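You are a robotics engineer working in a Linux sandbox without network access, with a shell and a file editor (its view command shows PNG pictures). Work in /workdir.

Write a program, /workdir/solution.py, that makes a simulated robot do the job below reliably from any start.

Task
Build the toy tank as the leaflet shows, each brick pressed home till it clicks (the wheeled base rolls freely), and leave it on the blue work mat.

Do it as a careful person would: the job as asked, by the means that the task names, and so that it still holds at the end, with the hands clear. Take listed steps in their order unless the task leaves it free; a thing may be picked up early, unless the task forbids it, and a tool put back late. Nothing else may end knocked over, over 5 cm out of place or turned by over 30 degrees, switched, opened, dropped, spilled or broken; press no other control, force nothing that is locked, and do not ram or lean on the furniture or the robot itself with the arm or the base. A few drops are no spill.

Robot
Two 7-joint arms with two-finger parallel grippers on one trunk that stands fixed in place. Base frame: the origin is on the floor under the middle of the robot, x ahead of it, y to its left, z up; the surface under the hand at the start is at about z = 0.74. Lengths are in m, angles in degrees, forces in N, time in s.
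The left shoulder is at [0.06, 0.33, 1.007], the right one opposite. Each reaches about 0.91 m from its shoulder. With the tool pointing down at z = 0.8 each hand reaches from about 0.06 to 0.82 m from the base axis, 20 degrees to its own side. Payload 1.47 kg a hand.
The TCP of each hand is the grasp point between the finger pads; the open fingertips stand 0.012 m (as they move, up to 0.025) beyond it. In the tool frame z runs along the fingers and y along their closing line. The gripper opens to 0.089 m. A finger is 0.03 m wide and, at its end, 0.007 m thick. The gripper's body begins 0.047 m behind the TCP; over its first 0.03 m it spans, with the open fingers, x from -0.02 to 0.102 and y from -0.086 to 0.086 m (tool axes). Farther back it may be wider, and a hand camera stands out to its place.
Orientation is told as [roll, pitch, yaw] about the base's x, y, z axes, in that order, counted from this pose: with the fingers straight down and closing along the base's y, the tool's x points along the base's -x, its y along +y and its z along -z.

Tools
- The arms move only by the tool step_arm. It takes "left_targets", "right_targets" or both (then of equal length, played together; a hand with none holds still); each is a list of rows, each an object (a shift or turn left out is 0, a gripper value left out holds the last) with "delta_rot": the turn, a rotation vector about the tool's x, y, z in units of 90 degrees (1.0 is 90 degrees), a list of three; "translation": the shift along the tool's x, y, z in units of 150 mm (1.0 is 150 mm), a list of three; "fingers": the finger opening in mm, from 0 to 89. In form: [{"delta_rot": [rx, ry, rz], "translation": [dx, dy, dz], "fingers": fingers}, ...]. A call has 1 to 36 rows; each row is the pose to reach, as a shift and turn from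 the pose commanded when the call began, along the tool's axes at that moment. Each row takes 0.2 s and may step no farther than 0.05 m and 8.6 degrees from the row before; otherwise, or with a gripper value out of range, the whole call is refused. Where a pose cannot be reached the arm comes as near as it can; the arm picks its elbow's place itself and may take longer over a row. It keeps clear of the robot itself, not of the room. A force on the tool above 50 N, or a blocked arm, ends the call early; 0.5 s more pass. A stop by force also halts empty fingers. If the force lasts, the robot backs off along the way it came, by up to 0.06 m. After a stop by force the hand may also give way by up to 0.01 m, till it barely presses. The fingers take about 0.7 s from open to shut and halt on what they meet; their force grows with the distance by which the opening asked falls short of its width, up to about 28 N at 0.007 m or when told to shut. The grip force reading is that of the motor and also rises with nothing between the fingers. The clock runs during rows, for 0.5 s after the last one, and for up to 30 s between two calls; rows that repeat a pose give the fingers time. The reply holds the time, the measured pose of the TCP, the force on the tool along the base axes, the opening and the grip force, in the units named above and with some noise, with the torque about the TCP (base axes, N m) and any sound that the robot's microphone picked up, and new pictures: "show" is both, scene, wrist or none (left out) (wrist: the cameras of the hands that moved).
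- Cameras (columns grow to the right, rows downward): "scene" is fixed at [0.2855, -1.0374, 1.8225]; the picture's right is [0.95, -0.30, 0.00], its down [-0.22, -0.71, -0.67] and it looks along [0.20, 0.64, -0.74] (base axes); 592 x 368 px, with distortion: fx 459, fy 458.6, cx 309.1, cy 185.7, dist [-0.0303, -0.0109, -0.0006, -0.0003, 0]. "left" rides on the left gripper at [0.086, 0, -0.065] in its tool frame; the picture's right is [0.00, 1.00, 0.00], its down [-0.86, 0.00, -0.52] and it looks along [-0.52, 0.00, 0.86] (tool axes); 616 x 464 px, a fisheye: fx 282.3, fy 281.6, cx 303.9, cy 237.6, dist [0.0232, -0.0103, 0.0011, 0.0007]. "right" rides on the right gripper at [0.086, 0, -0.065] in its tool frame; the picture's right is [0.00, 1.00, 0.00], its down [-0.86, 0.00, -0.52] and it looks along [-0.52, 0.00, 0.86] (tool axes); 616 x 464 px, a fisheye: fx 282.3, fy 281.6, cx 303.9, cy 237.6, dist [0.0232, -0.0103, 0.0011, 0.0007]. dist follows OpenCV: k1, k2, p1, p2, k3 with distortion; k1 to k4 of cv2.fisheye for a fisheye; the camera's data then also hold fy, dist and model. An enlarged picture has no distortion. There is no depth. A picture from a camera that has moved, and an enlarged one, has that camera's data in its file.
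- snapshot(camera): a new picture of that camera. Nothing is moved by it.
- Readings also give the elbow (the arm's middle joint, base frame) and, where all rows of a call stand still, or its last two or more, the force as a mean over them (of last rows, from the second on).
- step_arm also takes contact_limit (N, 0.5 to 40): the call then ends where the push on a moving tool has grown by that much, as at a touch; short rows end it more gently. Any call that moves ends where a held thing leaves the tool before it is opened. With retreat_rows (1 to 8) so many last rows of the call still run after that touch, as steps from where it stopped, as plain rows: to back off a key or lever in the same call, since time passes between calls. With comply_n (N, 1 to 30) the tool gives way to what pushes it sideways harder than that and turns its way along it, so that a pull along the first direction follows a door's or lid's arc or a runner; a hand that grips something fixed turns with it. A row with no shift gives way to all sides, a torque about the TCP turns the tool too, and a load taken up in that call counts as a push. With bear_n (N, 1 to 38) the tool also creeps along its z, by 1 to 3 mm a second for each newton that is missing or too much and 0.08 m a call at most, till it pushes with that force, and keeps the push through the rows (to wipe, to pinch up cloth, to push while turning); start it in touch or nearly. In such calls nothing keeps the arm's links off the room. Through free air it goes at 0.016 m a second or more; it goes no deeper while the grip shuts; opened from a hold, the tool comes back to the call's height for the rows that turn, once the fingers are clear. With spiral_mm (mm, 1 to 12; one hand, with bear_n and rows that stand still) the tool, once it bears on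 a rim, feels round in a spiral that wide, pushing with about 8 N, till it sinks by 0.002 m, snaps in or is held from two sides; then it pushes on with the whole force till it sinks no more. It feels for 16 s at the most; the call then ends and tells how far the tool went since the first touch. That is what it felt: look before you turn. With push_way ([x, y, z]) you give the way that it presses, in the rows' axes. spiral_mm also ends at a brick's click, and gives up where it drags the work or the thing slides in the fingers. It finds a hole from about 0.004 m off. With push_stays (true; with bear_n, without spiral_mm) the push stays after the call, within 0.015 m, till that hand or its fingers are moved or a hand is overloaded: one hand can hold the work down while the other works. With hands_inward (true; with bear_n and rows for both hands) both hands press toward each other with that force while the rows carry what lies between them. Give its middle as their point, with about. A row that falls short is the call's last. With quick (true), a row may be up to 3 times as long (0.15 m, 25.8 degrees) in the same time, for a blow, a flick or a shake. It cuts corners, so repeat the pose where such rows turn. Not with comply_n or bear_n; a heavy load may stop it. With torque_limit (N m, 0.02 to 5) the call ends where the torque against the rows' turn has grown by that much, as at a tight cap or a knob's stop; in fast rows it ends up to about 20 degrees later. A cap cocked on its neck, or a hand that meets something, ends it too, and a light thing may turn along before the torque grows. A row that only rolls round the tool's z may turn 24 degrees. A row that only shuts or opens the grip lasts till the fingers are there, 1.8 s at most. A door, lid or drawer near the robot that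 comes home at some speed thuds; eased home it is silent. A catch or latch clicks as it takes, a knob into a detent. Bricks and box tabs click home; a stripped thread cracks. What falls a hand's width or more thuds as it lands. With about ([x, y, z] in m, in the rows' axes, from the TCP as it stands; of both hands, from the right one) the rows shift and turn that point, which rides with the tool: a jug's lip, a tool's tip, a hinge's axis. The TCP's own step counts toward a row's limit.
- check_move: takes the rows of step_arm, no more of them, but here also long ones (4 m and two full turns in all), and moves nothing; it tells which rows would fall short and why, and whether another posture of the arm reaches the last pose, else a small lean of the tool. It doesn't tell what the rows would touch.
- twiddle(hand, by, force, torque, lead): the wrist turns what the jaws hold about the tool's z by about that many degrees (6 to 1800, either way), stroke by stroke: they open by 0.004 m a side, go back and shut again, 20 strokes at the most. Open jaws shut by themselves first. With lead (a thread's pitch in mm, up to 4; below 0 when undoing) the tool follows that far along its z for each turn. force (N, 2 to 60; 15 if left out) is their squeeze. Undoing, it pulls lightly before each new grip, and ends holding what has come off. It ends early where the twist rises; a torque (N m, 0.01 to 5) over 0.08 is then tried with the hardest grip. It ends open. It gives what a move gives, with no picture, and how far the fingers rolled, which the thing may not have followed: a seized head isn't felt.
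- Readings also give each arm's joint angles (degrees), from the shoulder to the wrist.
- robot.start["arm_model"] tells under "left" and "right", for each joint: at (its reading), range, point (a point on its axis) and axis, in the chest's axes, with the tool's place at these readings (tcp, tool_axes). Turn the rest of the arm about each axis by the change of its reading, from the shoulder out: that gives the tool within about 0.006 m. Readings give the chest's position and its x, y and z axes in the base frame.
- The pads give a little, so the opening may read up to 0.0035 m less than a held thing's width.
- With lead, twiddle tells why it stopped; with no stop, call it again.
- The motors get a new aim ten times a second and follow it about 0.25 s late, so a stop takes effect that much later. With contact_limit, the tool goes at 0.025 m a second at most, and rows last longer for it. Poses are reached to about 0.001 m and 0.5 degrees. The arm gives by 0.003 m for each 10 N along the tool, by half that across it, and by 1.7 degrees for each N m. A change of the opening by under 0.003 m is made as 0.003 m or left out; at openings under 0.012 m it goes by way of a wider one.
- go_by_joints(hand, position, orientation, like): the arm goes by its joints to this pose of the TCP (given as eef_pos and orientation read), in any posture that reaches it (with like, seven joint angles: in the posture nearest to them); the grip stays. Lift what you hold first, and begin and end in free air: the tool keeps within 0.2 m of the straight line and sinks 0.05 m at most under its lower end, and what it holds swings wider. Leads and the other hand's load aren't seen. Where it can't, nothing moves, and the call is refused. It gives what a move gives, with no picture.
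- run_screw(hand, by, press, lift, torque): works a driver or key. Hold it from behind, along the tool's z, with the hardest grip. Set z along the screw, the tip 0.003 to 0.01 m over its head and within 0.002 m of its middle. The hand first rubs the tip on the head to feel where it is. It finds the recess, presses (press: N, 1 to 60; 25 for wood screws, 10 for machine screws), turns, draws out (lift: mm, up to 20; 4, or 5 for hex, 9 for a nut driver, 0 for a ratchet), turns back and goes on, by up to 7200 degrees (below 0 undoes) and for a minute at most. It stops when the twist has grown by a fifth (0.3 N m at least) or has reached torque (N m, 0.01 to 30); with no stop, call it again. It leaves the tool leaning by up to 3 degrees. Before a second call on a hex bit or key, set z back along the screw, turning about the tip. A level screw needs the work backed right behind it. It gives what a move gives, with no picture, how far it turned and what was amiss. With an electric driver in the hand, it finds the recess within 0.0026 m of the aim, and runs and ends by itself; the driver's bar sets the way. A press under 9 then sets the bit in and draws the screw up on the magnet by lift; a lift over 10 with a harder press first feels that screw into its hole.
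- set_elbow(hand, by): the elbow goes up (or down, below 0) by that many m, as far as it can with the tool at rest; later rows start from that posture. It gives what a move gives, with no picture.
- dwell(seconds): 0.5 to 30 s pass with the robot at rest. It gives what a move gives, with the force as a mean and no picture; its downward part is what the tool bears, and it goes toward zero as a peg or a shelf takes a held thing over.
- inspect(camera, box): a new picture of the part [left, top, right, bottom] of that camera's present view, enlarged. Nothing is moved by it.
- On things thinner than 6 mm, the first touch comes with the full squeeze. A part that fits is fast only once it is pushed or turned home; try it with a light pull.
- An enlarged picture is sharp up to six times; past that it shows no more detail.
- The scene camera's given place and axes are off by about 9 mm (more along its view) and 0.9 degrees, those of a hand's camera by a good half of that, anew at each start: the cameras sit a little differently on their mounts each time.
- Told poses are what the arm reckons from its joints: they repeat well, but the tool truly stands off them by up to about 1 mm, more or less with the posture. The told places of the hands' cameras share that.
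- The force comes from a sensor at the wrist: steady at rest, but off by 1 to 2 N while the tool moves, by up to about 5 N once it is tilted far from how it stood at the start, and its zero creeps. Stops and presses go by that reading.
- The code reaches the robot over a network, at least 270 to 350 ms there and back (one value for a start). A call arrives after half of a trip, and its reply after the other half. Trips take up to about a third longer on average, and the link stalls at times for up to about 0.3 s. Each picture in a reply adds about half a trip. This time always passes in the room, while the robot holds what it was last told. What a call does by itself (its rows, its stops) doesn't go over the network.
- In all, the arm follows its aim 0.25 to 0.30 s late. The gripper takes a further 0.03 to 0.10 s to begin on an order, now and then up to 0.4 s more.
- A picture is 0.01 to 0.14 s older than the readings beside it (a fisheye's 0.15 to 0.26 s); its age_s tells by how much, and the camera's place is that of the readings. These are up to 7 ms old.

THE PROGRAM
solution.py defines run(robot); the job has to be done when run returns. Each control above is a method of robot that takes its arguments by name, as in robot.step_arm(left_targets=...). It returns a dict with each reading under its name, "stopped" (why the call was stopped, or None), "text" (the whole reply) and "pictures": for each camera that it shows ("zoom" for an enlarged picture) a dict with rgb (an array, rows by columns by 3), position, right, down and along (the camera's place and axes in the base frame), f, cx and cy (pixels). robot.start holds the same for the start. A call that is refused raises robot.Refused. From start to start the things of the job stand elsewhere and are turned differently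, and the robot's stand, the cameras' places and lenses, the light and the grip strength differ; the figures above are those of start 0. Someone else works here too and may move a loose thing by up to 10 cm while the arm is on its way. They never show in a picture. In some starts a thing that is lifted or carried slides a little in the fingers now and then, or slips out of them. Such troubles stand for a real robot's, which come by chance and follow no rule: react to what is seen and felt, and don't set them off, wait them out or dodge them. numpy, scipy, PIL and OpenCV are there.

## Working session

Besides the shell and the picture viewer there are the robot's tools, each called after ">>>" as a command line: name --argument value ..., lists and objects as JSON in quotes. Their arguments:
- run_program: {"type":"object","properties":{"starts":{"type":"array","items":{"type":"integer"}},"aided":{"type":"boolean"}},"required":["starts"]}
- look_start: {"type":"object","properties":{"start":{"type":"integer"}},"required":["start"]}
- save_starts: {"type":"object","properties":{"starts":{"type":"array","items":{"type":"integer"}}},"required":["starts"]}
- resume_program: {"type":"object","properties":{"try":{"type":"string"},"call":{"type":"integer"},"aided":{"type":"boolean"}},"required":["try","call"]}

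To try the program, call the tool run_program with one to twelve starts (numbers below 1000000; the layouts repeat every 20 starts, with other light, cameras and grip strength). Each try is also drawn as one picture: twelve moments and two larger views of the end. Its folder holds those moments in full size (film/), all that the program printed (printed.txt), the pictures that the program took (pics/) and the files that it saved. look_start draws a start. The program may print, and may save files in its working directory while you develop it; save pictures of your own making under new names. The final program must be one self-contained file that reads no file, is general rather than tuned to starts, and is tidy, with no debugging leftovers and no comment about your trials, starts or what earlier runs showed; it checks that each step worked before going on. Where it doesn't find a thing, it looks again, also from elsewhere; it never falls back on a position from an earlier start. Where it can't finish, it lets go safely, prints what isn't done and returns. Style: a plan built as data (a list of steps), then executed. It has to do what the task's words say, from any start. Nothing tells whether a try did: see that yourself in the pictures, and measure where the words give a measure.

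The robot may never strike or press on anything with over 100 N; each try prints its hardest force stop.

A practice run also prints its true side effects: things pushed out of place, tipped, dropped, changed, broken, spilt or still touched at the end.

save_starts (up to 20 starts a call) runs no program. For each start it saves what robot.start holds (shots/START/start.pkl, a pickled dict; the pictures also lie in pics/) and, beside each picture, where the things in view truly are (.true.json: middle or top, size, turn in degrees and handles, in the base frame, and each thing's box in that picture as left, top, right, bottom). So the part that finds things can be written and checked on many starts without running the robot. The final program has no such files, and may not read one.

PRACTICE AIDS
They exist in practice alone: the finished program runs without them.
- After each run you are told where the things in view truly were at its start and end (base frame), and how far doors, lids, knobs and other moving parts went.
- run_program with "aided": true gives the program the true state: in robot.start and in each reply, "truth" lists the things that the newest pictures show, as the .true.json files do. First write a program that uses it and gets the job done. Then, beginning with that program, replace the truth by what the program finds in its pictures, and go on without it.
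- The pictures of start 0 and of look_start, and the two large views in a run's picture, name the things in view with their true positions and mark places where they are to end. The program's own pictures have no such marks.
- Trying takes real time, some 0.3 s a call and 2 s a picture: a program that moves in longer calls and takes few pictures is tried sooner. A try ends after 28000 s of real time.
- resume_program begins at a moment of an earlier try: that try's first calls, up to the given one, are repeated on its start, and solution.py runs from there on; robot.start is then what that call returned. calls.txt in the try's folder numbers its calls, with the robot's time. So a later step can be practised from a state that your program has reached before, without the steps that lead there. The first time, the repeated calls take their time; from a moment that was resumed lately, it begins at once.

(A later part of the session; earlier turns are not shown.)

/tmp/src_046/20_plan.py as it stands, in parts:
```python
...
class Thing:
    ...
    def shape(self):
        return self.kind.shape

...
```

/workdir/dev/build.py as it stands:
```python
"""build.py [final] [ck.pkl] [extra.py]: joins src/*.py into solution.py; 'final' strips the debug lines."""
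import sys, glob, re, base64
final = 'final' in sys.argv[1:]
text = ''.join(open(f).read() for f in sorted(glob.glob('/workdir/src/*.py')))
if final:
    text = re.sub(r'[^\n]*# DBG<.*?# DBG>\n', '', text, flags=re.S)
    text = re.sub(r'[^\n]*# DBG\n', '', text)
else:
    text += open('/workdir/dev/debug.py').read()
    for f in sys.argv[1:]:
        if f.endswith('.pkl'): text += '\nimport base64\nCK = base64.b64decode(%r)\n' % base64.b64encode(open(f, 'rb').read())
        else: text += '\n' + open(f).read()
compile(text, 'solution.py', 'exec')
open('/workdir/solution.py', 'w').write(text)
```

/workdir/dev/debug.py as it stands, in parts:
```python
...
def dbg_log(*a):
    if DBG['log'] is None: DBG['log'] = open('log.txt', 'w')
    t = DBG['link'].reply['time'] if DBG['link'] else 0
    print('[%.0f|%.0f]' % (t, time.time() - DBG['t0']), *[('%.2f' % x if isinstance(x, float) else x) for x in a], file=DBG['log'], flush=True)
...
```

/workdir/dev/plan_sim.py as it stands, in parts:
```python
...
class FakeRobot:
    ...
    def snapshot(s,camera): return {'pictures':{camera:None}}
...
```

```bash
cd /workdir && grep -n "black round\|LOST\|TROUBLE\|STEP 1[4-8]" runs/049_start56/log.txt | cut -c1-170 | head -70
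```

```text
44:[121|138]     guess 25 black round brick [458.58 237.19 740.47] share 0.12 shown 98
68:[121|148]     guess 29 black round brick [455.95 368.66 740.4 ] share 0.75 shown 92
74:[121|148]   found 29 ('black round brick', array([455.95, 368.66, 740.4 ]), np.float64(-0.0))
76:[121|148]     guess 29 black round brick [447.09 415.39 740.46] share 0.19 shown 92
81:[121|150]     guess 30 black round brick [408.12  46.69 740.4 ] share 0.82 shown 97
93:[132|157]     guess 33 black round brick [444.26 422.83 740.44] share 0.80 shown 97
98:[132|157]   found 33 ('black round brick', array([444.26, 422.83, 740.44]), np.float64(0.0))
99:[132|159]     guess 34 black round brick [615.83 561.95 740.47] share 0.01 shown 96
103:[132|161]     guess 35 black round brick [713.05 581.51 740.47] share 0.05 shown 92
109:[132|162]     guess 36 black round brick [579.52 589.98 740.47] share 0.04 shown 94
115:[132|164]     guess 37 black round brick [666.65 589.94 740.48] share 0.04 shown 94
142:[147|183]     guess 42 black round brick [433.62   3.79 740.39] share 0.74 shown 98
147:[147|186]     guess 43 black round brick [ 489.58 -229.43  742.45] share 0.04 shown 95
185:[154|205]     guess 50 black round brick [ 453.43 -357.38  740.46] share 0.27 shown 97
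188:[154|207]     guess 51 black round brick [ 487.37 -303.4   740.48] share 0.72 shown 98
215:[163|220]     guess 56 black round brick [ 467.06 -363.51  740.49] share 0.24 shown 97
219:[163|222]     guess 57 black round brick [ 657.99 -476.68  740.47] share 0.01 shown 97
224:[163|223]     guess 58 black round brick [ 633.24 -359.74  740.47] share 0.11 shown 94
229:[163|225]     guess 59 black round brick [ 693.24 -459.18  740.47] share 0.01 shown 97
237:[171|230]     guess 61 black round brick [ 464.34 -346.36  740.44] share 0.23 shown 97
240:[180|241]     guess 65 black round brick [ 498.04 -518.62  740.47] share 0.08 shown 88
631:[1062|1249] STEP 14 black round brick
632:[1062|1249] shift left black round brick [455.95 368.66] x 0 0
633:[1074|1260]   close look black round brick [-1.82 -0.14 -0.13 -0.01 -0.02 -3.  ] 0.74
638:[1099|1282] fetch black round brick [530.89  67.5 ] 180 31.60 7.43
640:[1109|1291]   close look black round brick [ 0.41  0.4  -0.05  0.04 -0.01  0.  ] 0.74
659:[1143|1338] STEP 15 light green 1x3 brick
687:[1231|1433] STEP 16 green 2x3 plate
723:[1307|1556] STEP 17 black round brick
724:[1307|1556] shift left black round brick [444.26 422.83] x 0 0
726:[1318|1565]   close look black round brick [-0.77 -0.1  -0.11 -0.01 -0.01  3.  ] 0.75
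731:[1343|1588] fetch black round brick [529.66  67.69] 180 31.60 7.47
733:[1353|1597]   close look black round brick [ 0.48  0.31 -0.03  0.03 -0.    3.  ] 0.73
772:[1460|1733] TROUBLE the black round brick did not click home
773:[1467|1740]     guess 143 black round brick [651.91 -51.12 742.46] share 0.09 shown 92
776:[1467|1742]     guess 144 black round brick [ 487.67 -227.75  742.45] share 0.04 shown 94
778:[1467|1743]     guess 145 black round brick [ 713.37 -229.38  742.46] share 0.02 shown 90
780:[1471|1747]     guess 147 black round brick [652.03 -51.53 742.47] share 0.08 shown 92
783:[1471|1748]     guess 148 black round brick [ 489.85 -230.87  742.46] share 0.01 shown 94
785:[1471|1749]     guess 149 black round brick [ 715.52 -226.85  740.46] share 0.03 shown 92
817:[1481|1777]   hunt 151 black round brick [561.32 -58.13] 0 None None
848:[1510|1815]   hunt 153 black round brick [561.32 -58.13] 60 None None
849:[1538|1828]     guess 155 black round brick [ 646.79 -118.9   742.47] share 0.06 shown 88
852:[1558|1846]     guess 160 black round brick [657.06 573.78 740.47] share 0.05 shown 92
855:[1564|1854]     guess 163 black round brick [642.92 592.07 740.47] share 0.05 shown 95
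859:[1576|1862]     guess 165 black round brick [ 735.11 -249.34  740.47] share 0.00 shown 0
861:[1576|1863]     guess 166 black round brick [642.76 -29.87 742.47] share 0.07 shown 86
866:[1580|1867]     guess 168 black round brick [ 465.98 -357.69  740.47] share 0.25 shown 98
898:[1602|1900]   hunt 175 black round brick [ 468.62 -792.47] 0 None None
929:[1626|1922]   hunt 177 black round brick [ 773.37 -791.26] 0 None None
960:[1646|1947]   hunt 179 black round brick [ 629.81 -796.5 ] 0 None None
991:[1671|1978]   hunt 181 black round brick [574.18 -28.17] 0 None None
1022:[1700|2013]   hunt 183 black round brick [ 613.12 -109.31] 0 None None
1024:[1733|2030]     guess 185 black round brick [621.92 -12.04 742.47] share 0.11 shown 68
1030:[1748|2059]     guess 188 black round brick [611.04  25.33 742.47] share 0.07 shown 97
1034:[1748|2060]     guess 188 black round brick [635.47 -27.07 742.47] share 0.11 shown 78
1039:[1754|2071]     guess 190 black round brick [ 459.85 -347.53  740.46] share 0.24 shown 97
1041:[1764|2088]     guess 193 black round brick [656.6  -80.25 742.47] share 0.26 shown 84
1044:[1764|2090]     guess 194 black round brick [538.89 -25.79 742.47] share 0.21 shown 62
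1050:[1768|2100]     guess 196 black round brick [637.7  -41.12 742.47] share 0.34 shown 92
1055:[1768|2101]     guess 196 black round brick [474.16 -69.67 740.46] share 0.34 shown 91
1057:[1768|2101]     guess 196 black round brick [562.31  23.25 742.47] share 0.08 shown 98
1061:[1768|2107]     guess 197 black round brick [ 485.6  -231.28  740.47] share 0.02 shown 92
1063:[1775|2114]     guess 199 black round brick [709.66 -98.57 742.45] share 0.05 shown 92
1096:[1790|2150]   hunt 203 black round brick [ 845.53 -521.38] 60 None None
1127:[1814|2180]   hunt 205 black round brick [ 535.71 -520.13] 60 None None
1158:[1836|2211]   hunt 207 black round brick [574.34 -29.57] 60 None None
1191:[1865|2245]   hunt 209 black round brick [ 613.36 -110.67] 60 None None
1193:[1898|2263]     guess 212 black round brick [678.54 578.53 740.47] share 0.04 shown 95
1196:[1909|2271]     guess 214 black round brick [658.23 -83.43 742.47] share 0.36 shown 77
```

```bash
cd /workdir && sed -n '731,772p' runs/049_start56/log.txt | cut -c1-170; sed -n '786,790p;817,821p' runs/049_start56/log.txt | cut -c1-170; ls runs/049_start56 | grep "v1[345]"
```

```text
[1343|1588] fetch black round brick [529.66  67.69] 180 31.60 7.47
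[1348|1592]   elbow left 75.60 [-107.   356.8 1251.9] [-100.2  321.  1257.9]
[1353|1597]   close look black round brick [ 0.48  0.31 -0.03  0.03 -0.    3.  ] 0.73
[1359|1600]   reply right stopped in row 14 (right hand): the force on the tool changed by as much as was asked; the commanded pose now lies on the row's line, as far alo
[1359|1600]   table touch True 1.02 [-1.3  0.9  1.3]
[1362|1603]   gripped 15.60 15.60 28.10 [-0.61  0.26  0.33  0.    0.1  -0.1 ]
[1367|1607] CHECKPOINT h17 call 713
[1367|1609]   load [ 1.83 -0.1  -0.01] [ 0.    0.05 -0.  ] 0.73
[1367|1609]   load [-0.   -0.06  0.86] [0.   2.59 0.  ] 0.72
[1367|1609]   tank [ 0.36 -0.29  0.04  0.   -0.   -0.01] 0.87
[1370|1612]     lower [-0.28 -2.06 21.79 -0.01  0.2  -0.2 ] [-1.2  0.7  0.7]
[1372|1615]     lower [ 0.12 -1.69 13.69 -0.01  0.2  -0.2 ] [-1.1  1.1  0.7]
[1374|1617]     lower [-0.27 -1.43  6.79 -0.01  0.2   0.3 ] [-1.2  1.   0.6]
[1376|1618]     lined [-0.02  0.    5.99 -0.01  0.2   0.3 ] [-1.2  1.   0.7]
[1377|1621]     bear 4.00 [-0.02  0.06  1.81  0.09  0.2   0.3 ] [-1.53 -2.26  3.9 ] 0
[1382|1632]     bear 4.00 [ 0.1   0.14  0.39 -0.01 -0.1   0.22] [-1.5 -1.5  3.2] 0
[1384|1636]     bear 5.60 [-0.25 -0.36 -0.71 -0.01 -0.1   0.22] [-1.3  -2.92  4.8 ] 0
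[1386|1640]     bear 8.00 [-0.03 -0.25 -0.78  0.19 -0.1   0.22] [-1.26 -3.06  7.9 ] 0
[1387|1643]   eased [-0.66 -0.16 -0.64 -0.21 -0.1   0.22] [-1.75 -2.71  1.7 ]
[1387|1645]   load [-0.08 -0.07 -0.  ] [ 0.   -0.04 -0.  ] 0.61
[1387|1645]   load [-0.   -0.02  0.75] [-0.   -2.89  0.  ] 0.66
[1387|1646]   tank [-0.56 -0.15 -0.01 -0.   -0.   -0.03] 0.86
[1387|1646]   seen [-0.15  0.06 -0.64 -0.26 -0.1   0.25]
[1392|1653]   tank [ 0.12  0.46 -0.02 -0.   -0.   -0.03] 0.87
[1392|1653]   check [-0.   -0.   -1.11 -0.06 -0.35 -0.  ] 0.89
[1400|1659]     push 4 [-0.61  0.06  0.18  0.1   0.1  -0.  ] [-1.36 -2.12  3.6 ] 0
[1402|1663]     push 9 [-1.1   0.19  0.08  0.1   0.3  -0.  ] [-1.37 -4.22  8.4 ] 0
[1408|1674]   tank [ 0.37 -0.04 -0.1  -0.   -0.    0.  ] 0.88
[1408|1674]   check [-0.    0.   -1.4  -0.06 -0.38 -0.  ] 0.85
[1416|1679]     push 4 [ 0.07 -0.54 -0.02  0.1   0.1  -0.  ] [-1.24 -0.73  0.6 ] 0
[1417|1682]     push 9 [-0.38 -0.32 -0.22  0.1   0.5  -0.  ] [-1.59 -4.45  9.  ] 0
[1426|1695]   tank [ 0.09 -0.12 -0.08  0.   -0.   -0.02] 0.88
[1426|1695]   check [-0.   -0.   -1.19  0.   -0.35 -0.  ] 0.81
[1433|1701]     push 4 [-0.14 -0.14  0.08 -0.   -0.1  -0.  ] [-1.38 -0.33  1.5 ] 0
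[1435|1705]     push 9 [-0.36 -0.14 -0.22 -0.1   0.2  -0.  ] [-1.42 -3.42  8.2 ] 0
[1442|1715]   tank [ 0.61  0.03 -0.    0.   -0.   -0.04] 0.87
[1442|1715]   check [-0.   -0.   -1.17 -0.03 -0.38 -0.  ] 0.82
[1450|1719]     push 4 [-0.63 -0.35 -0.22 -0.2   0.1  -0.  ] [-1.62 -1.99  4.2 ] 0
[1451|1722]     push 9 [-0.9  -0.44 -0.32 -0.2   0.4   0.  ] [-1.4  -2.21  7.7 ] 0
[1460|1733]   tank [ 0.27 -0.11 -0.02  0.   -0.   -0.04] 0.89
[1460|1733]   check [-0.   -0.   -1.15 -0.04 -0.34 -0.  ] 0.87
[1460|1733] TROUBLE the black round brick did not click home
[1471|1749]   found 149 None
[1481|1775]     stray merit -20 [0.35 0.32] [0.26 0.36] [65. 56.] [565.34 -52.65 854.18] [-1.   -0.   -0.05]
[1481|1776]     stray merit -28 [0.3  0.29] [0.24 0.18] [74. 63.] [567.06 -53.14 856.13] [-0.82  0.54 -0.22]
[1481|1776]     stray merit -31 [0.22 0.4 ] [0.19 0.39] [81. 80.] [555.65 -53.44 835.21] [-0.27  0.    0.96]
[1481|1776]     stray merit -26 [0.24 0.37] [0.23 0.29] [66. 71.] [569.78 -64.99 851.06] [-0.86 -0.22  0.46]
[1481|1777]   hunt 151 black round brick [561.32 -58.13] 0 None None
[1510|1813]     stray merit -16 [0.31 0.46] [0.39 0.32] [68. 84.] [562.56 -52.11 851.73] [-0.79  0.12  0.6 ]
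[1510|1813]     stray merit -29 [0.26 0.26] [0.33 0.29] [60. 61.] [568.55 -55.05 854.61] [-0.84 -0.4   0.36]
[1510|1813]     stray merit -19 [0.35 0.4 ] [0.37 0.17] [95. 42.] [561.42 -57.84 850.94] [-0.87 -0.03  0.5 ]
[1510|1814]     stray merit -32 [0.46 0.18] [0.48 0.19] [81. 90.] [549.32 -63.49 842.79] [-0.77  0.02  0.64]
v131_sight.jpg
v132_check.jpg
v133_pick.jpg
v134_pick.jpg
v135_sight.jpg
v136_sight.jpg
v137_check.jpg
v138_check.jpg
v139_check.jpg
v140_check.jpg
v141_check.jpg
v151_stray0.jpg
v151_stray1.jpg
v153_stray0.jpg
v153_stray1.jpg
```

View /workdir/runs/049_start56/film.png

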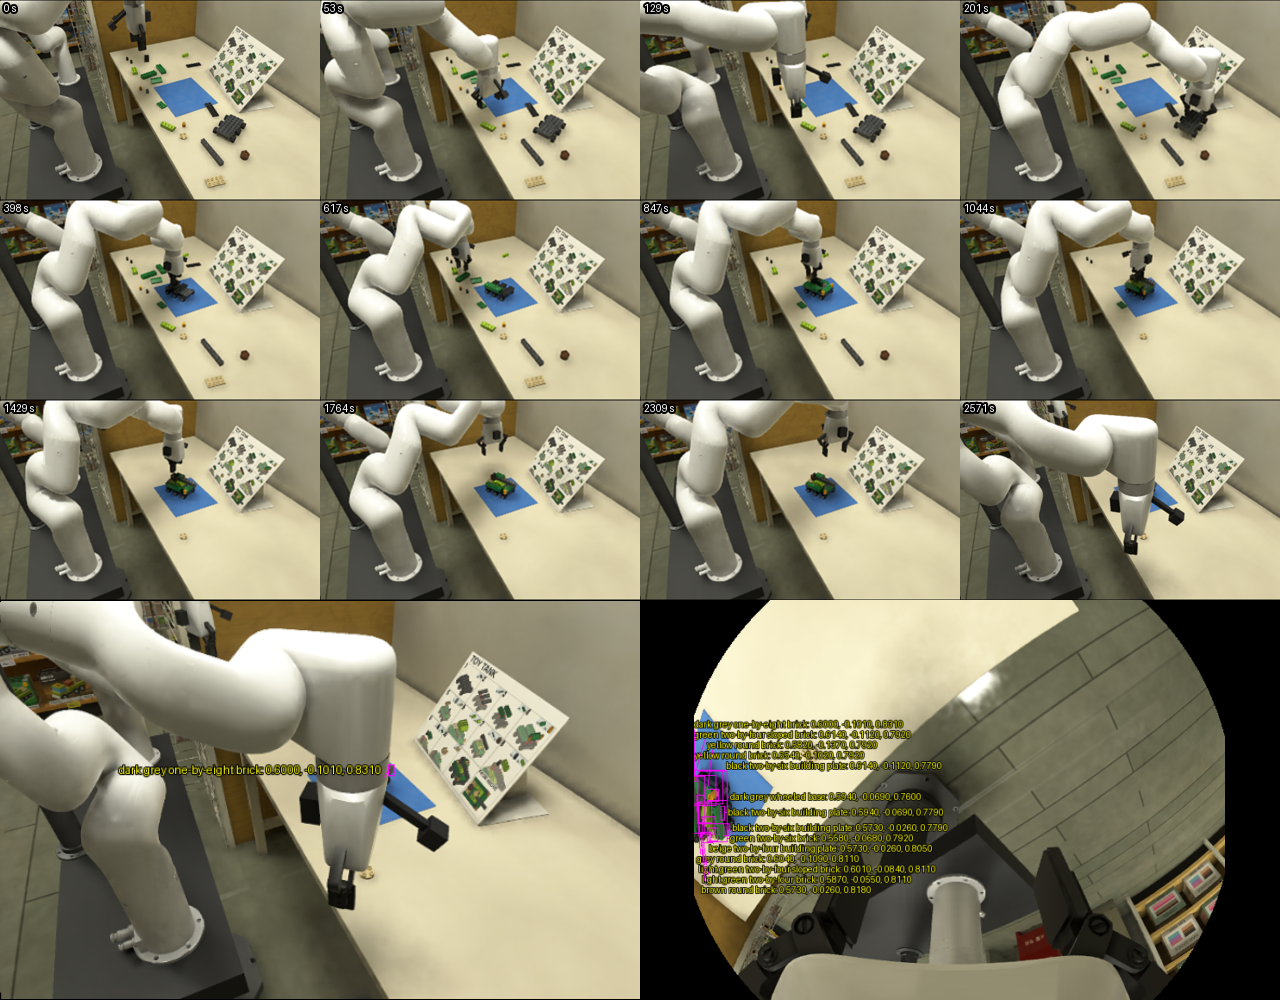

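```bash
cd /workdir && python - <<'E'
import cv2, numpy as np
ims=[cv2.imread(f'runs/049_start56/{n}.jpg') for n in ('v141_check','v151_stray0','v153_stray0')]
ims=[cv2.resize(i,(int(i.shape[1]*460/i.shape[0]),460)) for i in ims]
cv2.imwrite('/tmp/a.png',np.hstack(ims))
E
sed -n '640,658p' runs/049_start56/log.txt | cut -c1-150; sed -n 700,722p runs/049_start56/log.txt | cut -c1-150; grep -c "heard" runs/049_start56/log.txt
```

```text
[1109|1291]   close look black round brick [ 0.41  0.4  -0.05  0.04 -0.01  0.  ] 0.74
[1115|1296]   reply right stopped in row 15 (right hand): the force on the tool changed by as much as was asked; the commanded pose now lies on the ro
[1115|1296]   table touch True -0.28 [-1.   0.2  0.3]
[1118|1298]   gripped 15.60 15.60 26.80 [-0.33 -0.37 -0.57 -0.1  -0.1  -0.2 ]
[1123|1304] CHECKPOINT h14 call 597
[1123|1305]   load [-0.32 -0.05 -0.  ] [ 0.    0.12 -0.  ] 0.62
[1123|1305]   load [ 0.   -0.01 -1.14] [-0.    2.89 -0.  ] 0.70
[1123|1306]   tank [-0.2  -0.18 -0.09 -0.   -0.    0.09] 0.86
[1126|1309]     lower [-0.03 -1.79 21.94  0.22 -0.2  -0.19] [-0.9  0.4  0.5]
[1128|1311]     lower [ 0.15 -1.58 14.08 -0.08  0.2  -0.19] [-1.3  0.7  0.2]
[1130|1313]     lower [-0.24 -2.17  7.38 -0.08  0.2  -0.19] [-1.   0.3  0.4]
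[1131|1314]     lined [ 0.12 -0.29  6.58 -0.08  0.2   0.41] [-0.9  0.7  0.2]
[1133|1317]     bear 4.00 [-0.56  0.03  2.02  0.12  0.2   0.41] [-0.79 -1.18  3.4 ] 0
[1138|1330]   reply right heard: click
[1138|1330]     bear 4.00 [ 0.09  0.13 -0.48  0.12 -0.1   0.41] [-0.85 -2.7   4.7 ] 1
[1140|1332]   eased [ 0.09  0.08 -0.4   0.02 -0.1   0.41] [-0.84 -0.82  0.6 ]
[1143|1338]   tank [-0.05 -0.2  -0.03  0.   -0.    0.06] 0.85
[1143|1338]   check [ 0.   -0.   -0.27  0.08  0.04  0.  ] 0.82
[1143|1338] CHECKPOINT 15 call 608
[1260|1468]     lined [ 0.5  -0.6   6.41 -0.06  0.03  0.27] [-1.1  0.2  0.5]
[1262|1472]     bear 4.00 [-0.32 -0.07  3.73  0.04  0.13  0.27] [-1.5  -1.28  3.5 ] 0
[1267|1482]     bear 4.00 [0.07 0.52 3.83 0.04 0.13 0.27] [-0.66 -0.46  3.9 ] 0
[1269|1486]     bear 16.10 [-0.42  0.6   3.54  0.24  0.23  0.27] [-0.87 -3.91 14.6 ] 0
[1271|1490]     bear 23.00 [-0.69  0.71  3.13  0.84  0.13  0.17] [-0.89 -2.79 20.6 ] 0
[1276|1500]   eased [-0.76  1.85  3.31 -0.16  0.03  0.17] [-1.31 -1.59  3.  ]
[1277|1504]   pull -0.12 [-1.03  0.07 -0.15 -0.19  0.16  0.06] 0.89
[1280|1509]   load [-0.24 -0.04 -0.  ] [ 0.06 -0.19 -0.11] 0.82
[1280|1509]   load [-0.13 -0.04 -0.1 ] [ 0.06 -0.26 -0.1 ] 0.83
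[1280|1509]   tank [-1.13  0.22 -0.02 -0.    0.    0.07] 0.89
[1284|1513]     lower [ 0.16 -0.3  21.54 -0.22  0.12 -0.01] [-1.2  0.4  0.9]
[1285|1515]     lower [-0.06 -0.31 13.8   0.08 -0.28 -0.01] [-1.3  0.6  0.6]
[1287|1517]     lower [-0.33 -0.4   6.9   0.08 -0.28 -0.01] [-1.5  0.4  0.2]
[1289|1519]     lined [-0.51 -0.31  7.28  0.18  0.42 -0.01] [-1.4  0.5  0.4]
[1290|1522]     bear 4.00 [ 0.42  0.07  3.28  0.28  0.42 -0.01] [-1.13 -2.12  4.8 ] 0
[1295|1533]     bear 4.00 [ 0.15  0.06  3.14  0.08  0.12 -0.01] [-0.95 -1.76  5.  ] 0
[1297|1537]     bear 16.10 [-0.65 -0.04  2.36  0.28  0.22 -0.01] [-0.66 -5.78 15.6 ] 0
[1299|1541]   reply right heard: click
[1299|1541]     bear 23.00 [-0.43  0.14 -0.24  0.68  0.22 -0.01] [-0.99 -4.62 21.7 ] 1
[1304|1550]   eased [ 0.19  3.05  0.24 -0.12  0.12 -0.01] [-1.64 -1.1  -1.6 ]
[1307|1556]   tank [ 0.97  3.5  -0.02 -0.    0.    0.23] 0.86
[1307|1556]   check [ 0.    0.    0.19 -0.18  0.28  0.  ] 0.90
[1307|1556] CHECKPOINT 17 call 686
17
```

View /tmp/a.png

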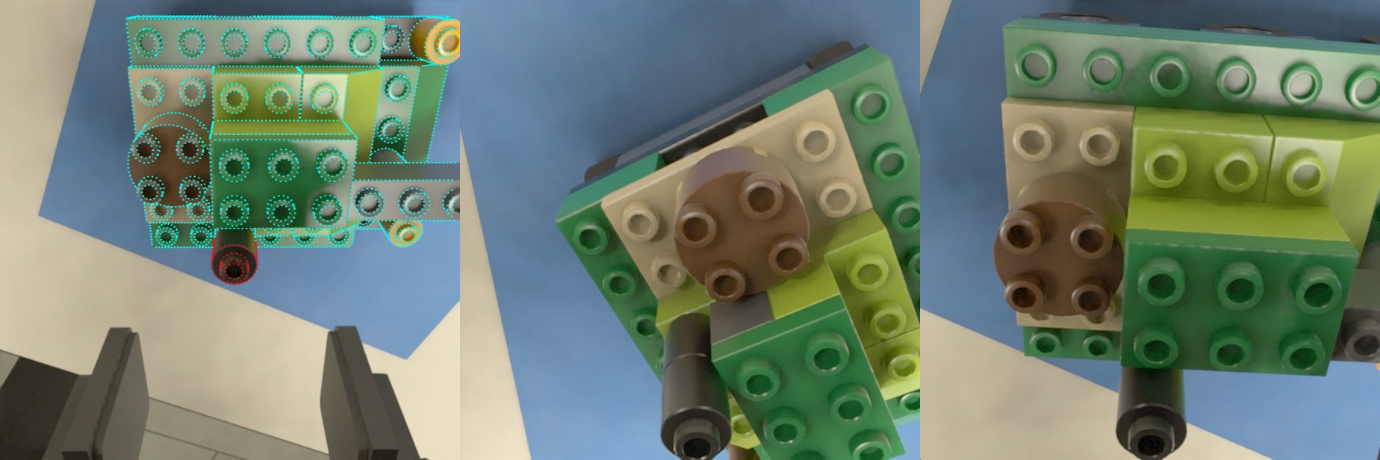

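```bash
cd /workdir && ls runs/049_start56 | grep -v "^[pvoch][k0-9]"; sed -n '712,732p' runs/049_start56/calls.txt | cut -c1-220; grep -c . runs/049_start56/calls.txt; for r in runs/049* runs/046*; do echo -n "$(grep 'heard' $r/log.txt | grep -o click | wc -l) "; done; grep -h "heard" runs/04*/log.txt | sed 's/.*heard/heard/' | sort | uniq -c
```

```text
calls.txt
film
film.png
log.txt
pics
printed.txt
solution.py
712 1364.0 s step_arm
713 1366.9 s step_arm
714 1367.2 s inspect
715 1370.4 s step_arm
716 1372.2 s step_arm
717 1374.1 s step_arm
718 1375.5 s step_arm
719 1377.4 s step_arm
720 1382.3 s step_arm
721 1384.1 s step_arm
722 1386.0 s step_arm
723 1387.4 s step_arm
724 1387.7 s inspect
725 1390.5 s step_arm
726 1392.1 s step_arm
727 1392.4 s inspect
728 1394.9 s step_arm
729 1396.3 s step_arm
730 1397.8 s step_arm
731 1399.6 s step_arm
732 1401.5 s step_arm
1109
19 19 19 19 17 19 19 19 19 19 19 4 19 19 21 19 19 19 19 20 19     411 heard: click
      1 heard: click | stopped in row 3 (right hand): the force on the tool passed its limit at 50 N (the readings are from after the stop); the commanded pose is now the measured one
      1 heard: click, pop, click
      3 heard: pop
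      1 heard: thud
```

```bash
cd /workdir && for f in $(grep -l "pop" runs/04*/log.txt); do echo $f; grep -B6 -A5 "heard.*pop" $f | cut -c1-140 | grep -v "load\|tank \|lower"; done; cat > dev/t_noclick.py <<'E'
def run(robot):
    def show(r):
        dbg_log([l for l in r['text'].split('\n') if not l.startswith(('left_', 'chest', 'right_joint', 'right_elbow'))])
        for t in r.get('truth', []):
            if 'black round' in str(t): dbg_log(t)
    show(robot.start)
    show(robot.dwell(seconds=1))
    show(robot.inspect(camera='right', box=[200, 200, 420, 420]))
    show(robot.snapshot(camera='scene'))
    for i in range(4):
        show(robot.step_arm(right_targets=[{'translation': [0, 0, -1.0 / 150], 'delta_rot': [0, 0, 0]}] * 4))
    show(robot.snapshot(camera='scene'))
E
python dev/build.py dev/t_noclick.py
```

```text
runs/046_start47/log.txt
[1214|1155]     lined [0.39 0.35 8.58 0.02 0.23 0.26] [0.4 0.2 0. ]
[1216|1158]     bear 4.00 [0.41 0.92 5.03 0.12 0.53 0.35] [-0.31 -0.52  3.9 ] 0
[1221|1165]     bear 4.00 [ 0.52 -0.33  2.73 -0.08 -0.07  0.26] [-0.46 -0.36  3.3 ] 0
[1223|1169]   reply right heard: click
[1223|1169]     bear 11.90 [ 0.52 -0.33 -0.07 -0.08 -0.07  0.26] [-0.32 -4.39 10.3 ] 1
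[1226|1174]   eased [ 0.69  1.14  0.68 -0.28 -0.17  0.06] [-0.56 -2.25  0.9 ]
[1228|1175]   reply right heard: pop
[1230|1178]   check [ 0.   -0.    0.42  0.67 -0.08  0.  ] 0.89
[1230|1178] CHECKPOINT 14 call 627
[1230|1178] STEP 14 black round brick
[1230|1178] fetch black round brick [424.86 105.8 ] 180 31.60 7.47
--
[1300|1238]     lined [ 0.34 -0.39  6.33  0.07 -0.03 -0.  ] [-0.2  0.5  0.1]
[1302|1241]     bear 4.00 [ 0.28 -0.32  2.74 -0.03 -0.03 -0.  ] [-0.41 -2.42  5.2 ] 0
[1307|1249]   reply right heard: click, pop, click
[1307|1249]     bear 4.00 [ 0.54 -0.27  2.66 -0.13 -0.03 -0.  ] [-0.35 -0.08  2.6 ] 2
[1308|1251]   eased [ 0.54 -0.27  2.66 -0.13 -0.03 -0.  ] [-0.32  0.55  0.4 ]
[1312|1256]   check [-0.    0.    2.95 -0.57 -0.38  0.  ] 0.85
[1319|1260]     push 4 [-1.02 -0.46  2.58 -0.1   0.2   0.  ] [-0.37 -0.39  4.6 ] 0
runs/046_start53/log.txt
[1204|1232] CHECKPOINT 16 call 649
[1204|1232] STEP 16 green 2x3 plate
[1204|1232] fetch green 2x3 plate [ 571.37 -319.59] 180 43.60 4.02
[1208|1236]   close look green 2x3 plate [-0.21  0.57 -0.63 -0.   -0.08  0.04] 0.93
[1214|1239]   reply right stopped in row 11 (right hand): the force on the tool changed by as much as was asked; the commanded pose now lies
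[1214|1239]   table touch True 0.18 [-0.4 -0.2  0.5]
[1217|1241]   reply right heard: pop
[1217|1241]   gripped 31.60 31.60 27.50 [-0.38  0.03 -0.45 -0.2   0.1   0.16]
[1223|1247] CHECKPOINT h16 call 657
[1231|1256]     lined [ 0.05 -0.04  6.5   0.1   0.25 -0.23] [-0.5 -0.4 -0.6]
[1233|1258]   reply right heard: pop
[1233|1258]     bear 4.00 [-0.3   0.46  4.79  0.4   0.14 -0.23] [ 0.43 -1.67  4.2 ] 0
[1238|1267]   reply right heard: click
[1238|1267]     bear 4.00 [ 0.16  0.78  4.69  0.3   0.14 -0.23] [ 0.08 -0.35  3.7 ] 1
[1239|1270]   eased [ 0.15  0.42  4.69  0.2   0.14 -0.23] [ 0.05 -0.98  1.8 ]
```

>>> resume_program --try "049_start56" --call 723 --aided true

```text
start 56: the program ran to its end; ended at 1397 s after 8 calls; force stops 0; side effects: show tank is still touched; picture: runs/050_start56/film.png
truly, at the start (base frame, m): blue work mat top [0.6, -0.1, 0.742], turned -90.0 degrees; dark grey wheeled base middle [0.651, -0.409, 0.758], turned 25.0 degrees; black two-by-six building plate middle [0.57, 0.38, 0.745], turned -111.0 degrees; black two-by-six building plate middle [0.808, 0.155, 0.745], turned 173.0 degrees; black two-by-six building plate middle [0.658, -0.265, 0.747], turned 80.0 degrees; green two-by-six brick middle [0.594, 0.19, 0.752], turned -91.0 degrees; green two-by-six brick middle [0.5, 0.159, 0.752], turned -171.0 degrees; yellow round brick middle [0.409, 0.046, 0.752], turned -76.0 degrees; yellow round brick middle [0.487, -0.303, 0.752], turned 30.0 degrees; green two-by-four sloped brick middle [0.517, 0.082, 0.752], turned -99.0 degrees; beige two-by-four building plate middle [0.455, -0.582, 0.745], turned 169.0 degrees; grey round brick middle [0.433, 0.005, 0.752], turned 35.0 degrees; light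 green two-by-four sloped brick middle [0.423, -0.278, 0.752], turned 30.0 degrees; light green two-by-four brick middle [0.438, 0.243, 0.752], turned 81.0 degrees; brown round brick middle [0.614, -0.546, 0.752], turned 174.0 degrees; dark grey one-by-eight brick middle [0.512, -0.477, 0.752], turned -89.0 degrees
truly, at the end (base frame, m): blue work mat top [0.6, -0.1, 0.742], turned -90.0 degrees; dark grey wheeled base middle [0.592, -0.066, 0.762], turned 116.0 degrees; black two-by-six building plate middle [0.572, -0.023, 0.783], turned -154.0 degrees; black two-by-six building plate middle [0.613, -0.11, 0.78], turned -154.0 degrees; black two-by-six building plate middle [0.592, -0.067, 0.781], turned 26.0 degrees; green two-by-six brick middle [0.615, -0.039, 0.795], turned -64.0 degrees; green two-by-six brick middle [0.557, -0.067, 0.795], turned -64.0 degrees; yellow round brick middle [0.653, -0.1, 0.792], turned -95.0 degrees; yellow round brick middle [0.581, -0.135, 0.792], turned 56.0 degrees; green two-by-four sloped brick middle [0.614, -0.11, 0.792], turned -64.0 degrees; beige two-by-four building plate middle [0.572, -0.024, 0.809], turned -154.0 degrees; grey round brick middle [0.604, -0.107, 0.812], turned 16.0 degrees; light green two-by-four sloped brick middle [0.6, -0.082, 0.813], turned -64.0 degrees; light green two-by-four brick middle [0.586, -0.053, 0.814], turned -154.0 degrees; brown round brick middle [0.572, -0.025, 0.822], turned -64.0 degrees; dark grey one-by-eight brick middle [0.6, -0.1, 0.832], turned 116.0 degrees
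```

```bash
cd /workdir && cut -c1-520 runs/050_start56/log.txt
```

```text
[0|1027] ['time: 1387.4', 'right_eef_pos: [0.554, -0.0603, 0.8682]', 'right_orientation: [0.1, -2.8, -154.0]', 'right_contact_force: [-3.2, 0.4, 1.7]', 'right_mean force: [-2.84, 0.29, 2.21]', 'right_ft_torque: [-0.2, -0.17, 0.01]', 'right_width: 0.0156', 'right_grip_force: 27.9', "right joints allow a turn about the tool's z of: [200.0, -210.0]"]
[0|1029] ['time: 1389.2', 'right_eef_pos: [0.5542, -0.0603, 0.8683]', 'right_orientation: [0.1, -2.7, -154.0]', 'right_contact_force: [-2.9, 0.4, 1.3]', 'right_mean force: [-3.01, 0.27, 1.45]', 'right_ft_torque: [-0.18, -0.16, 0.01]', 'right_width: 0.0156', 'right_grip_force: 28.0']
[0|1031] ['2.28 times; it has an f, cx and cy of its own']
[0|1032] ['taken']
[0|1034] ['time: 1391.7', 'right_eef_pos: [0.5541, -0.0604, 0.8682]', 'right_orientation: [0.1, -2.7, -154.0]', 'right_contact_force: [-2.2, 0.7, 0.4]', 'right_mean force: [-2.3, 0.65, 0.57]', 'right_ft_torque: [-0.18, -0.18, 0.01]', 'right_width: 0.0156', 'right_grip_force: 28.0', "right joints allow a turn about the tool's z of: [200.0, -210.0]"]
[0|1036] ['time: 1393.4', 'right_eef_pos: [0.5543, -0.061, 0.8689]', 'right_orientation: [0.1, -2.7, -154.0]', 'right_contact_force: [-1.4, 1.0, -0.9]', 'right_mean force: [-1.41, 1.1, -0.8]', 'right_ft_torque: [-0.15, -0.19, 0.01]', 'right_width: 0.0156', 'right_grip_force: 28.1', "right joints allow a turn about the tool's z of: [200.0, -210.0]"]
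[0|1038] ['time: 1395.0', 'right_eef_pos: [0.5545, -0.0608, 0.8701]', 'right_orientation: [0.1, -2.7, -154.0]', 'right_contact_force: [-1.5, 1.0, -1.0]', 'right_mean force: [-1.39, 1.1, -0.89]', 'right_ft_torque: [-0.16, -0.21, 0.02]', 'right_width: 0.0156', 'right_grip_force: 27.6', "right joints allow a turn about the tool's z of: [200.0, -210.0]"]
[0|1040] ['time: 1396.7', 'right_eef_pos: [0.5546, -0.0608, 0.8714]', 'right_orientation: [0.2, -2.7, -154.0]', 'right_contact_force: [-1.7, 1.0, -0.2]', 'right_mean force: [-1.67, 0.87, -0.55]', 'right_ft_torque: [-0.17, -0.24, 0.01]', 'right_width: 0.0156', 'right_grip_force: 27.8', "right joints allow a turn about the tool's z of: [200.0, -210.0]"]
[0|1041] ['taken']
```

```bash
cd /workdir && awk '/STEP 13 /,/STEP 16 /' runs/046_start47/log.txt | cut -c1-140 | grep -v "lower\|elbow\|stopped in\|table touch\|close look"; echo; awk '/STEP 13 /,/STEP 17 /' runs/046_start53/log.txt | cut -c1-140 | grep -v "lower\|elbow\|stopped in\|table touch\|close look\|load"; grep -c "heard.*pop" runs/0[0-3]*/log.txt | grep -v ":0"
```

```text
[1188|1135] STEP 13 dark grey 1x8 brick
[1188|1135] fetch dark grey 1x8 brick [438.05 -29.88] 0 31.60 6.36
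[1201|1143]   gripped 15.60 15.60 28.20 [ 0.01  0.21 -0.46 -0.1   0.1  -0.14]
[1206|1147] CHECKPOINT h13 call 614
[1206|1148]   load [ 0.54 -0.13  0.06] [ 0.02 -0.57 -0.01] 0.86
[1206|1148]   load [ 0.26 -0.16  0.28] [ 0.01 -0.46 -0.02] 0.88
[1206|1149]   tank [-0.16  0.18  0.09  0.   -0.   -0.04] 0.88
[1214|1155]     lined [0.39 0.35 8.58 0.02 0.23 0.26] [0.4 0.2 0. ]
[1216|1158]     bear 4.00 [0.41 0.92 5.03 0.12 0.53 0.35] [-0.31 -0.52  3.9 ] 0
[1221|1165]     bear 4.00 [ 0.52 -0.33  2.73 -0.08 -0.07  0.26] [-0.46 -0.36  3.3 ] 0
[1223|1169]   reply right heard: click
[1223|1169]     bear 11.90 [ 0.52 -0.33 -0.07 -0.08 -0.07  0.26] [-0.32 -4.39 10.3 ] 1
[1226|1174]   eased [ 0.69  1.14  0.68 -0.28 -0.17  0.06] [-0.56 -2.25  0.9 ]
[1228|1175]   reply right heard: pop
[1230|1178]   tank [ 0.31  0.01  0.21  0.   -0.    0.04] 0.87
[1230|1178]   check [ 0.   -0.    0.42  0.67 -0.08  0.  ] 0.89
[1230|1178] CHECKPOINT 14 call 627
[1230|1178] STEP 14 black round brick
[1230|1178] fetch black round brick [424.86 105.8 ] 180 31.60 7.47
[1243|1188]   gripped 15.60 15.60 27.80 [ 0.18  0.05 -0.07  0.    0.1  -0.3 ]
[1249|1194] CHECKPOINT h14 call 635
[1249|1197]   load [ 0.33 -0.19 -0.  ] [ 0.01 -0.02 -0.  ] 0.75
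[1249|1197]   load [-0.01 -0.2   0.32] [ 0.   -0.14 -0.  ] 0.70
[1249|1197]   tank [-0.3  -0.58 -0.02 -0.   -0.    0.05] 0.87
[1258|1204]     lined [-0.01 -0.41  6.4  -0.12 -0.01  0.17] [-0.1  0.5  0.3]
[1260|1206]     bear 4.00 [-0.1   0.17  1.   -0.12 -0.01  0.17] [-0.5  -0.45  2.8 ] 0
[1265|1213]   reply right heard: click
[1265|1213]     bear 4.00 [-0.36 -0.16 -0.56  0.08 -0.01  0.07] [-0.37 -0.39  2.9 ] 1
[1266|1214]   eased [-0.36 -0.16 -0.56  0.08 -0.01  0.07] [-0.54  0.53  0.8 ]
[1270|1218]   tank [-0.25 -0.06  0.12 -0.   -0.    0.04] 0.85
[1270|1218]   check [-0.   -0.   -0.51  0.1  -0.08  0.  ] 0.79
[1270|1218] CHECKPOINT 15 call 646
[1270|1218] STEP 15 light green 1x3 brick
[1270|1218] fetch light green 1x3 brick [522.49 194.36] 180 63.60 6.93
[1285|1226]   gripped 47.50 47.60 27.80 [ 0.18  0.15  0.33  0.1  -0.   -0.33]
[1291|1231] CHECKPOINT h15 call 654
[1291|1233]   load [ 0.26 -0.11 -0.02] [ 0.03  0.57 -0.07] 0.89
[1291|1233]   load [ 0.12 -0.1  -0.08] [ 0.03  1.19 -0.08] 0.90
[1291|1233]   tank [ 0.31  0.1   0.12 -0.   -0.   -0.14] 0.88
[1300|1238]     lined [ 0.34 -0.39  6.33  0.07 -0.03 -0.  ] [-0.2  0.5  0.1]
[1302|1241]     bear 4.00 [ 0.28 -0.32  2.74 -0.03 -0.03 -0.  ] [-0.41 -2.42  5.2 ] 0
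[1307|1249]   reply right heard: click, pop, click
[1307|1249]     bear 4.00 [ 0.54 -0.27  2.66 -0.13 -0.03 -0.  ] [-0.35 -0.08  2.6 ] 2
[1308|1251]   eased [ 0.54 -0.27  2.66 -0.13 -0.03 -0.  ] [-0.32  0.55  0.4 ]
[1312|1256]   tank [ 0.84  0.01  0.13 -0.   -0.   -0.05] 0.87
[1312|1256]   check [-0.    0.    2.95 -0.57 -0.38  0.  ] 0.85
[1319|1260]     push 4 [-1.02 -0.46  2.58 -0.1   0.2   0.  ] [-0.37 -0.39  4.6 ] 0
[1321|1263]     push 12 [-1.65 -0.43  0.48 -0.1   0.3   0.  ] [-0.4  -3.49 12.4 ] 0
[1323|1266]     push 20 [-1.16 -0.83  0.28 -0.1   0.7   0.  ] [-0.19 -3.79 18.6 ] 0
[1325|1270]     push 26 [-1.04 -0.24  0.18 -0.    0.5   0.  ] [-0.31 -2.45 24.8 ] 0
[1327|1274]     push 32 [-0.99 -0.68  0.08 -0.1   0.5   0.  ] [-0.54 -1.94 31.  ] 0
[1329|1278]     push 38 [-1.12 -0.74 -0.02 -0.5   0.1  -0.1 ] [-0.36 -0.93 36.5 ] 0
[1331|1281]   reply right heard: click
[1338|1292]   tank [-1.45  0.22  0.15 -0.   -0.    0.03] 0.88
[1338|1292]   check [-0.    0.   -0.12 -0.56 -0.3   0.  ] 0.81
[1338|1292] CHECKPOINT 16 call 680
[1338|1292] STEP 16 green 2x3 plate

[1053|1068] STEP 13 dark grey 1x8 brick
[1053|1068] fetch dark grey 1x8 brick [ 382.61 -431.06] 0 31.60 6.52
[1067|1078]   gripped 15.60 15.60 28.20 [-0.02 -0.05 -0.66  0.1  -0.1  -0.16]
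[1073|1083] CHECKPOINT h13 call 580
[1073|1085]   tank [-0.25  0.17 -0.2  -0.   -0.    0.07] 0.87
[1081|1091]     lined [ 0.9  -0.38  8.5  -0.19 -0.14 -0.07] [-0.5 -0.2 -0.7]
[1083|1094]     bear 4.00 [-0.6   0.56  4.31  0.31  0.06  0.23] [-0.   -2.25  5.3 ] 0
[1088|1101]     bear 4.00 [ 0.25  0.63  4.36  0.31 -0.04  0.13] [-0.16 -1.54  3.2 ] 0
[1090|1104]     bear 11.90 [-0.07  0.7   4.36  0.41 -0.04  0.13] [-0.14 -4.55 12.2 ] 0
[1091|1107]     bear 17.00 [ 0.54  0.64  4.41  0.71 -0.14  0.13] [-0.16 -2.94 15.6 ] 0
[1094|1112]   eased [ 0.24  0.71  4.4   0.21 -0.14  0.13] [-0.2  -1.64  2.  ]
[1096|1115]   pull -0.33 [ 0.67  0.36 -0.46  0.03 -0.25 -0.05] 0.87
[1099|1119]   tank [ 0.05  0.17 -0.24 -0.   -0.   -0.08] 0.87
[1107|1126]     lined [ 0.23  0.13  8.12 -0.02 -0.19  0.26] [-0.5 -0.5 -0.4]
[1109|1128]     bear 4.00 [ 0.51  0.05  2.46 -0.12 -0.29  0.16] [ 0.14 -2.73  3.8 ] 0
[1114|1136]     bear 4.00 [ 0.31 -0.02  2.27 -0.22 -0.09  0.07] [-0.11 -2.53  3.9 ] 0
[1115|1139]   reply right heard: click
[1115|1139]     bear 11.90 [ 0.37  0.06 -0.23  0.08 -0.09  0.16] [-0.05 -2.66  8.5 ] 1
[1120|1146]   eased [ 0.41  2.12 -0.08 -0.22  0.01  0.17] [ 0.01 -0.54 -2.2 ]
[1123|1151]   tank [ 0.25  1.74 -0.1  -0.   -0.    0.17] 0.85
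[1123|1151]   check [ 0.    0.   -0.26 -0.3   0.   -0.  ] 0.86
[1123|1151] CHECKPOINT 14 call 608
[1123|1151] STEP 14 black round brick
[1123|1151] fetch black round brick [332.22 -45.66] 180 31.60 7.49
[1136|1159]   gripped 15.60 15.60 28.30 [ 0.02 -0.52 -0.47  0.2  -0.2   0.1 ]
[1141|1164] CHECKPOINT h14 call 616
[1141|1166]   tank [ 0.22 -0.26 -0.52 -0.    0.   -0.02] 0.85
[1149|1172]     lined [-0.12 -0.22  6.41  0.06 -0.    0.07] [-0.3 -0.5 -0.2]
[1151|1175]     bear 4.00 [-0.1   1.1   2.47  0.36 -0.    0.07] [0.18 0.47 2.9 ] 0
[1156|1183]   reply right heard: click
[1156|1183]     bear 4.00 [ 0.15  0.59 -0.23  0.36 -0.   -0.03] [0.21 1.1  2.2 ] 1
[1158|1185]   eased [-0.11  0.68 -0.37  0.16 -0.    0.07] [0.41 1.34 2.6 ]
[1161|1189]   tank [ 2.79  0.16 -0.41 -0.    0.    0.12] 0.87
[1161|1189]   check [-0.   -0.   -0.71  0.06 -0.03  0.  ] 0.77
[1161|1189] CHECKPOINT 15 call 627
[1161|1189] STEP 15 light green 1x3 brick
[1161|1189] fetch light green 1x3 brick [630.39  44.98] 180 63.60 7.16
[1174|1197]   gripped 47.50 47.60 27.70 [ 0.61  0.04  0.13 -0.1   0.   -0.07]
[1180|1201] CHECKPOINT h15 call 635
[1180|1203]   tank [ 0.15  0.17 -0.38 -0.    0.   -0.08] 0.88
[1188|1209]     lined [ 0.28  0.06  6.17  0.03  0.14 -0.28] [-0.4 -0.4 -0.6]
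[1189|1211]     bear 4.00 [-0.09  0.15  2.39 -0.07  0.14 -0.28] [ 0.26 -2.67  4.9 ] 0
[1194|1219]     bear 4.00 [-0.22  0.09  2.29 -0.07  0.14 -0.28] [ 0.33 -2.48  3.9 ] 0
[1196|1221]     bear 9.80 [-0.38  0.13 -0.43  0.03  0.04 -0.27] [-0.01 -3.64  8.4 ] 0
[1198|1224]   reply right heard: click
[1198|1224]     bear 14.00 [ 0.13  0.3  -0.46  0.23 -0.06 -0.27] [ 0.34 -3.56 12.5 ] 1
[1201|1228]   eased [-0.29  0.57 -0.41 -0.07  0.04 -0.27] [ 0.11 -2.51  2.7 ]
[1204|1232]   tank [-0.15  0.02 -0.43 -0.    0.    0.05] 0.88
[1204|1232]   check [-0.    0.   -0.61 -0.66 -0.13 -0.  ] 0.83
[1204|1232] CHECKPOINT 16 call 649
[1204|1232] STEP 16 green 2x3 plate
[1204|1232] fetch green 2x3 plate [ 571.37 -319.59] 180 43.60 4.02
[1217|1241]   reply right heard: pop
[1217|1241]   gripped 31.60 31.60 27.50 [-0.38  0.03 -0.45 -0.2   0.1   0.16]
[1223|1247] CHECKPOINT h16 call 657
[1223|1249]   tank [ 0.19 -0.16 -0.34 -0.    0.   -0.11] 0.81
[1231|1256]     lined [ 0.05 -0.04  6.5   0.1   0.25 -0.23] [-0.5 -0.4 -0.6]
[1233|1258]   reply right heard: pop
[1233|1258]     bear 4.00 [-0.3   0.46  4.79  0.4   0.14 -0.23] [ 0.43 -1.67  4.2 ] 0
[1238|1267]   reply right heard: click
[1238|1267]     bear 4.00 [ 0.16  0.78  4.69  0.3   0.14 -0.23] [ 0.08 -0.35  3.7 ] 1
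[1239|1270]   eased [ 0.15  0.42  4.69  0.2   0.14 -0.23] [ 0.05 -0.98  1.8 ]
[1242|1276]   tank [-1.02 -0.05 -0.25 -0.    0.    0.06] 0.87
[1242|1276]   check [ 0.    0.    3.5  -0.1   0.14  0.  ] 0.90
[1250|1282]     push 4 [ 0.49 -0.29  3.38 -0.1   0.1   0.1 ] [ 0.11 -2.51  4.5 ] 0
[1252|1285]     push 12 [ 0.16 -1.44  2.88 -0.3   0.2   0.1 ] [ 0.36 -4.64 12.2 ] 0
[1253|1289]   reply right heard: click
[1253|1289]     push 20 [ 0.58 -1.18 -0.32 -0.7   0.1   0.1 ] [ 0.4  -6.48 20.1 ] 1
[1261|1298]   tank [-0.15  0.12 -0.21 -0.    0.   -0.02] 0.84
[1261|1298]   check [ 0.    0.   -0.31 -0.77  0.36  0.  ] 0.85
[1261|1298] CHECKPOINT 17 call 679
[1261|1298] STEP 17 black round brick
runs/034_start29/log.txt:1
runs/035_start31/log.txt:1
```

```bash
cd /workdir && cat > dev/t_noclick.py <<'E'
def run(robot):
    def show(tag, r):
        dbg_log(tag, r['time'], np.array(r['right_eef_pos']) * 1000, r['right_orientation'], r['right_contact_force'], [l for l in r['text'].split('\n') if l.startswith(('heard', 'stopped'))])
    still = {'translation': [0, 0, 0], 'delta_rot': [0, 0, 0]}
    for f in (5, 12, 18, 25):
        show('bear %d' % f, robot.step_arm(right_targets=[still] * 6, bear_n=f, comply_n=3))
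    show('up', robot.step_arm(right_targets=[{'translation': [0, 0, -8 / 150], 'delta_rot': [0, 0, 0]}] * 4))
    show('bear', robot.step_arm(right_targets=[still] * 6, bear_n=4, comply_n=3))
    for a in (8, -16, 8):
        show('twist', robot.step_arm(right_targets=[{'translation': [0, 0, 0], 'delta_rot': [0, 0, a / 90 * min(i + 1, 4) / 4]} for i in range(6)], bear_n=5))
    for ax in (0, 1):
        for a in (3, -6, 3):
            v = [0, 0, 0]; v[ax] = a / 90
            show('rock', robot.step_arm(right_targets=[{'translation': [0, 0, 0], 'delta_rot': (np.array(v) * min(i + 1, 4) / 4).tolist()} for i in range(6)], bear_n=5, about=[0.01, 0, 0.03]))
    for a in (8, 8, 8):
        show('lever', robot.step_arm(right_targets=[{'translation': [0, 0, 0], 'delta_rot': [0, a / 90 * min(i + 1, 4) / 4, 0]} for i in range(6)], bear_n=5, about=[0.01, 0, 0.03]))
    robot.snapshot(camera='scene')
E
python dev/build.py dev/t_noclick.py
```

```text
(no output)
```

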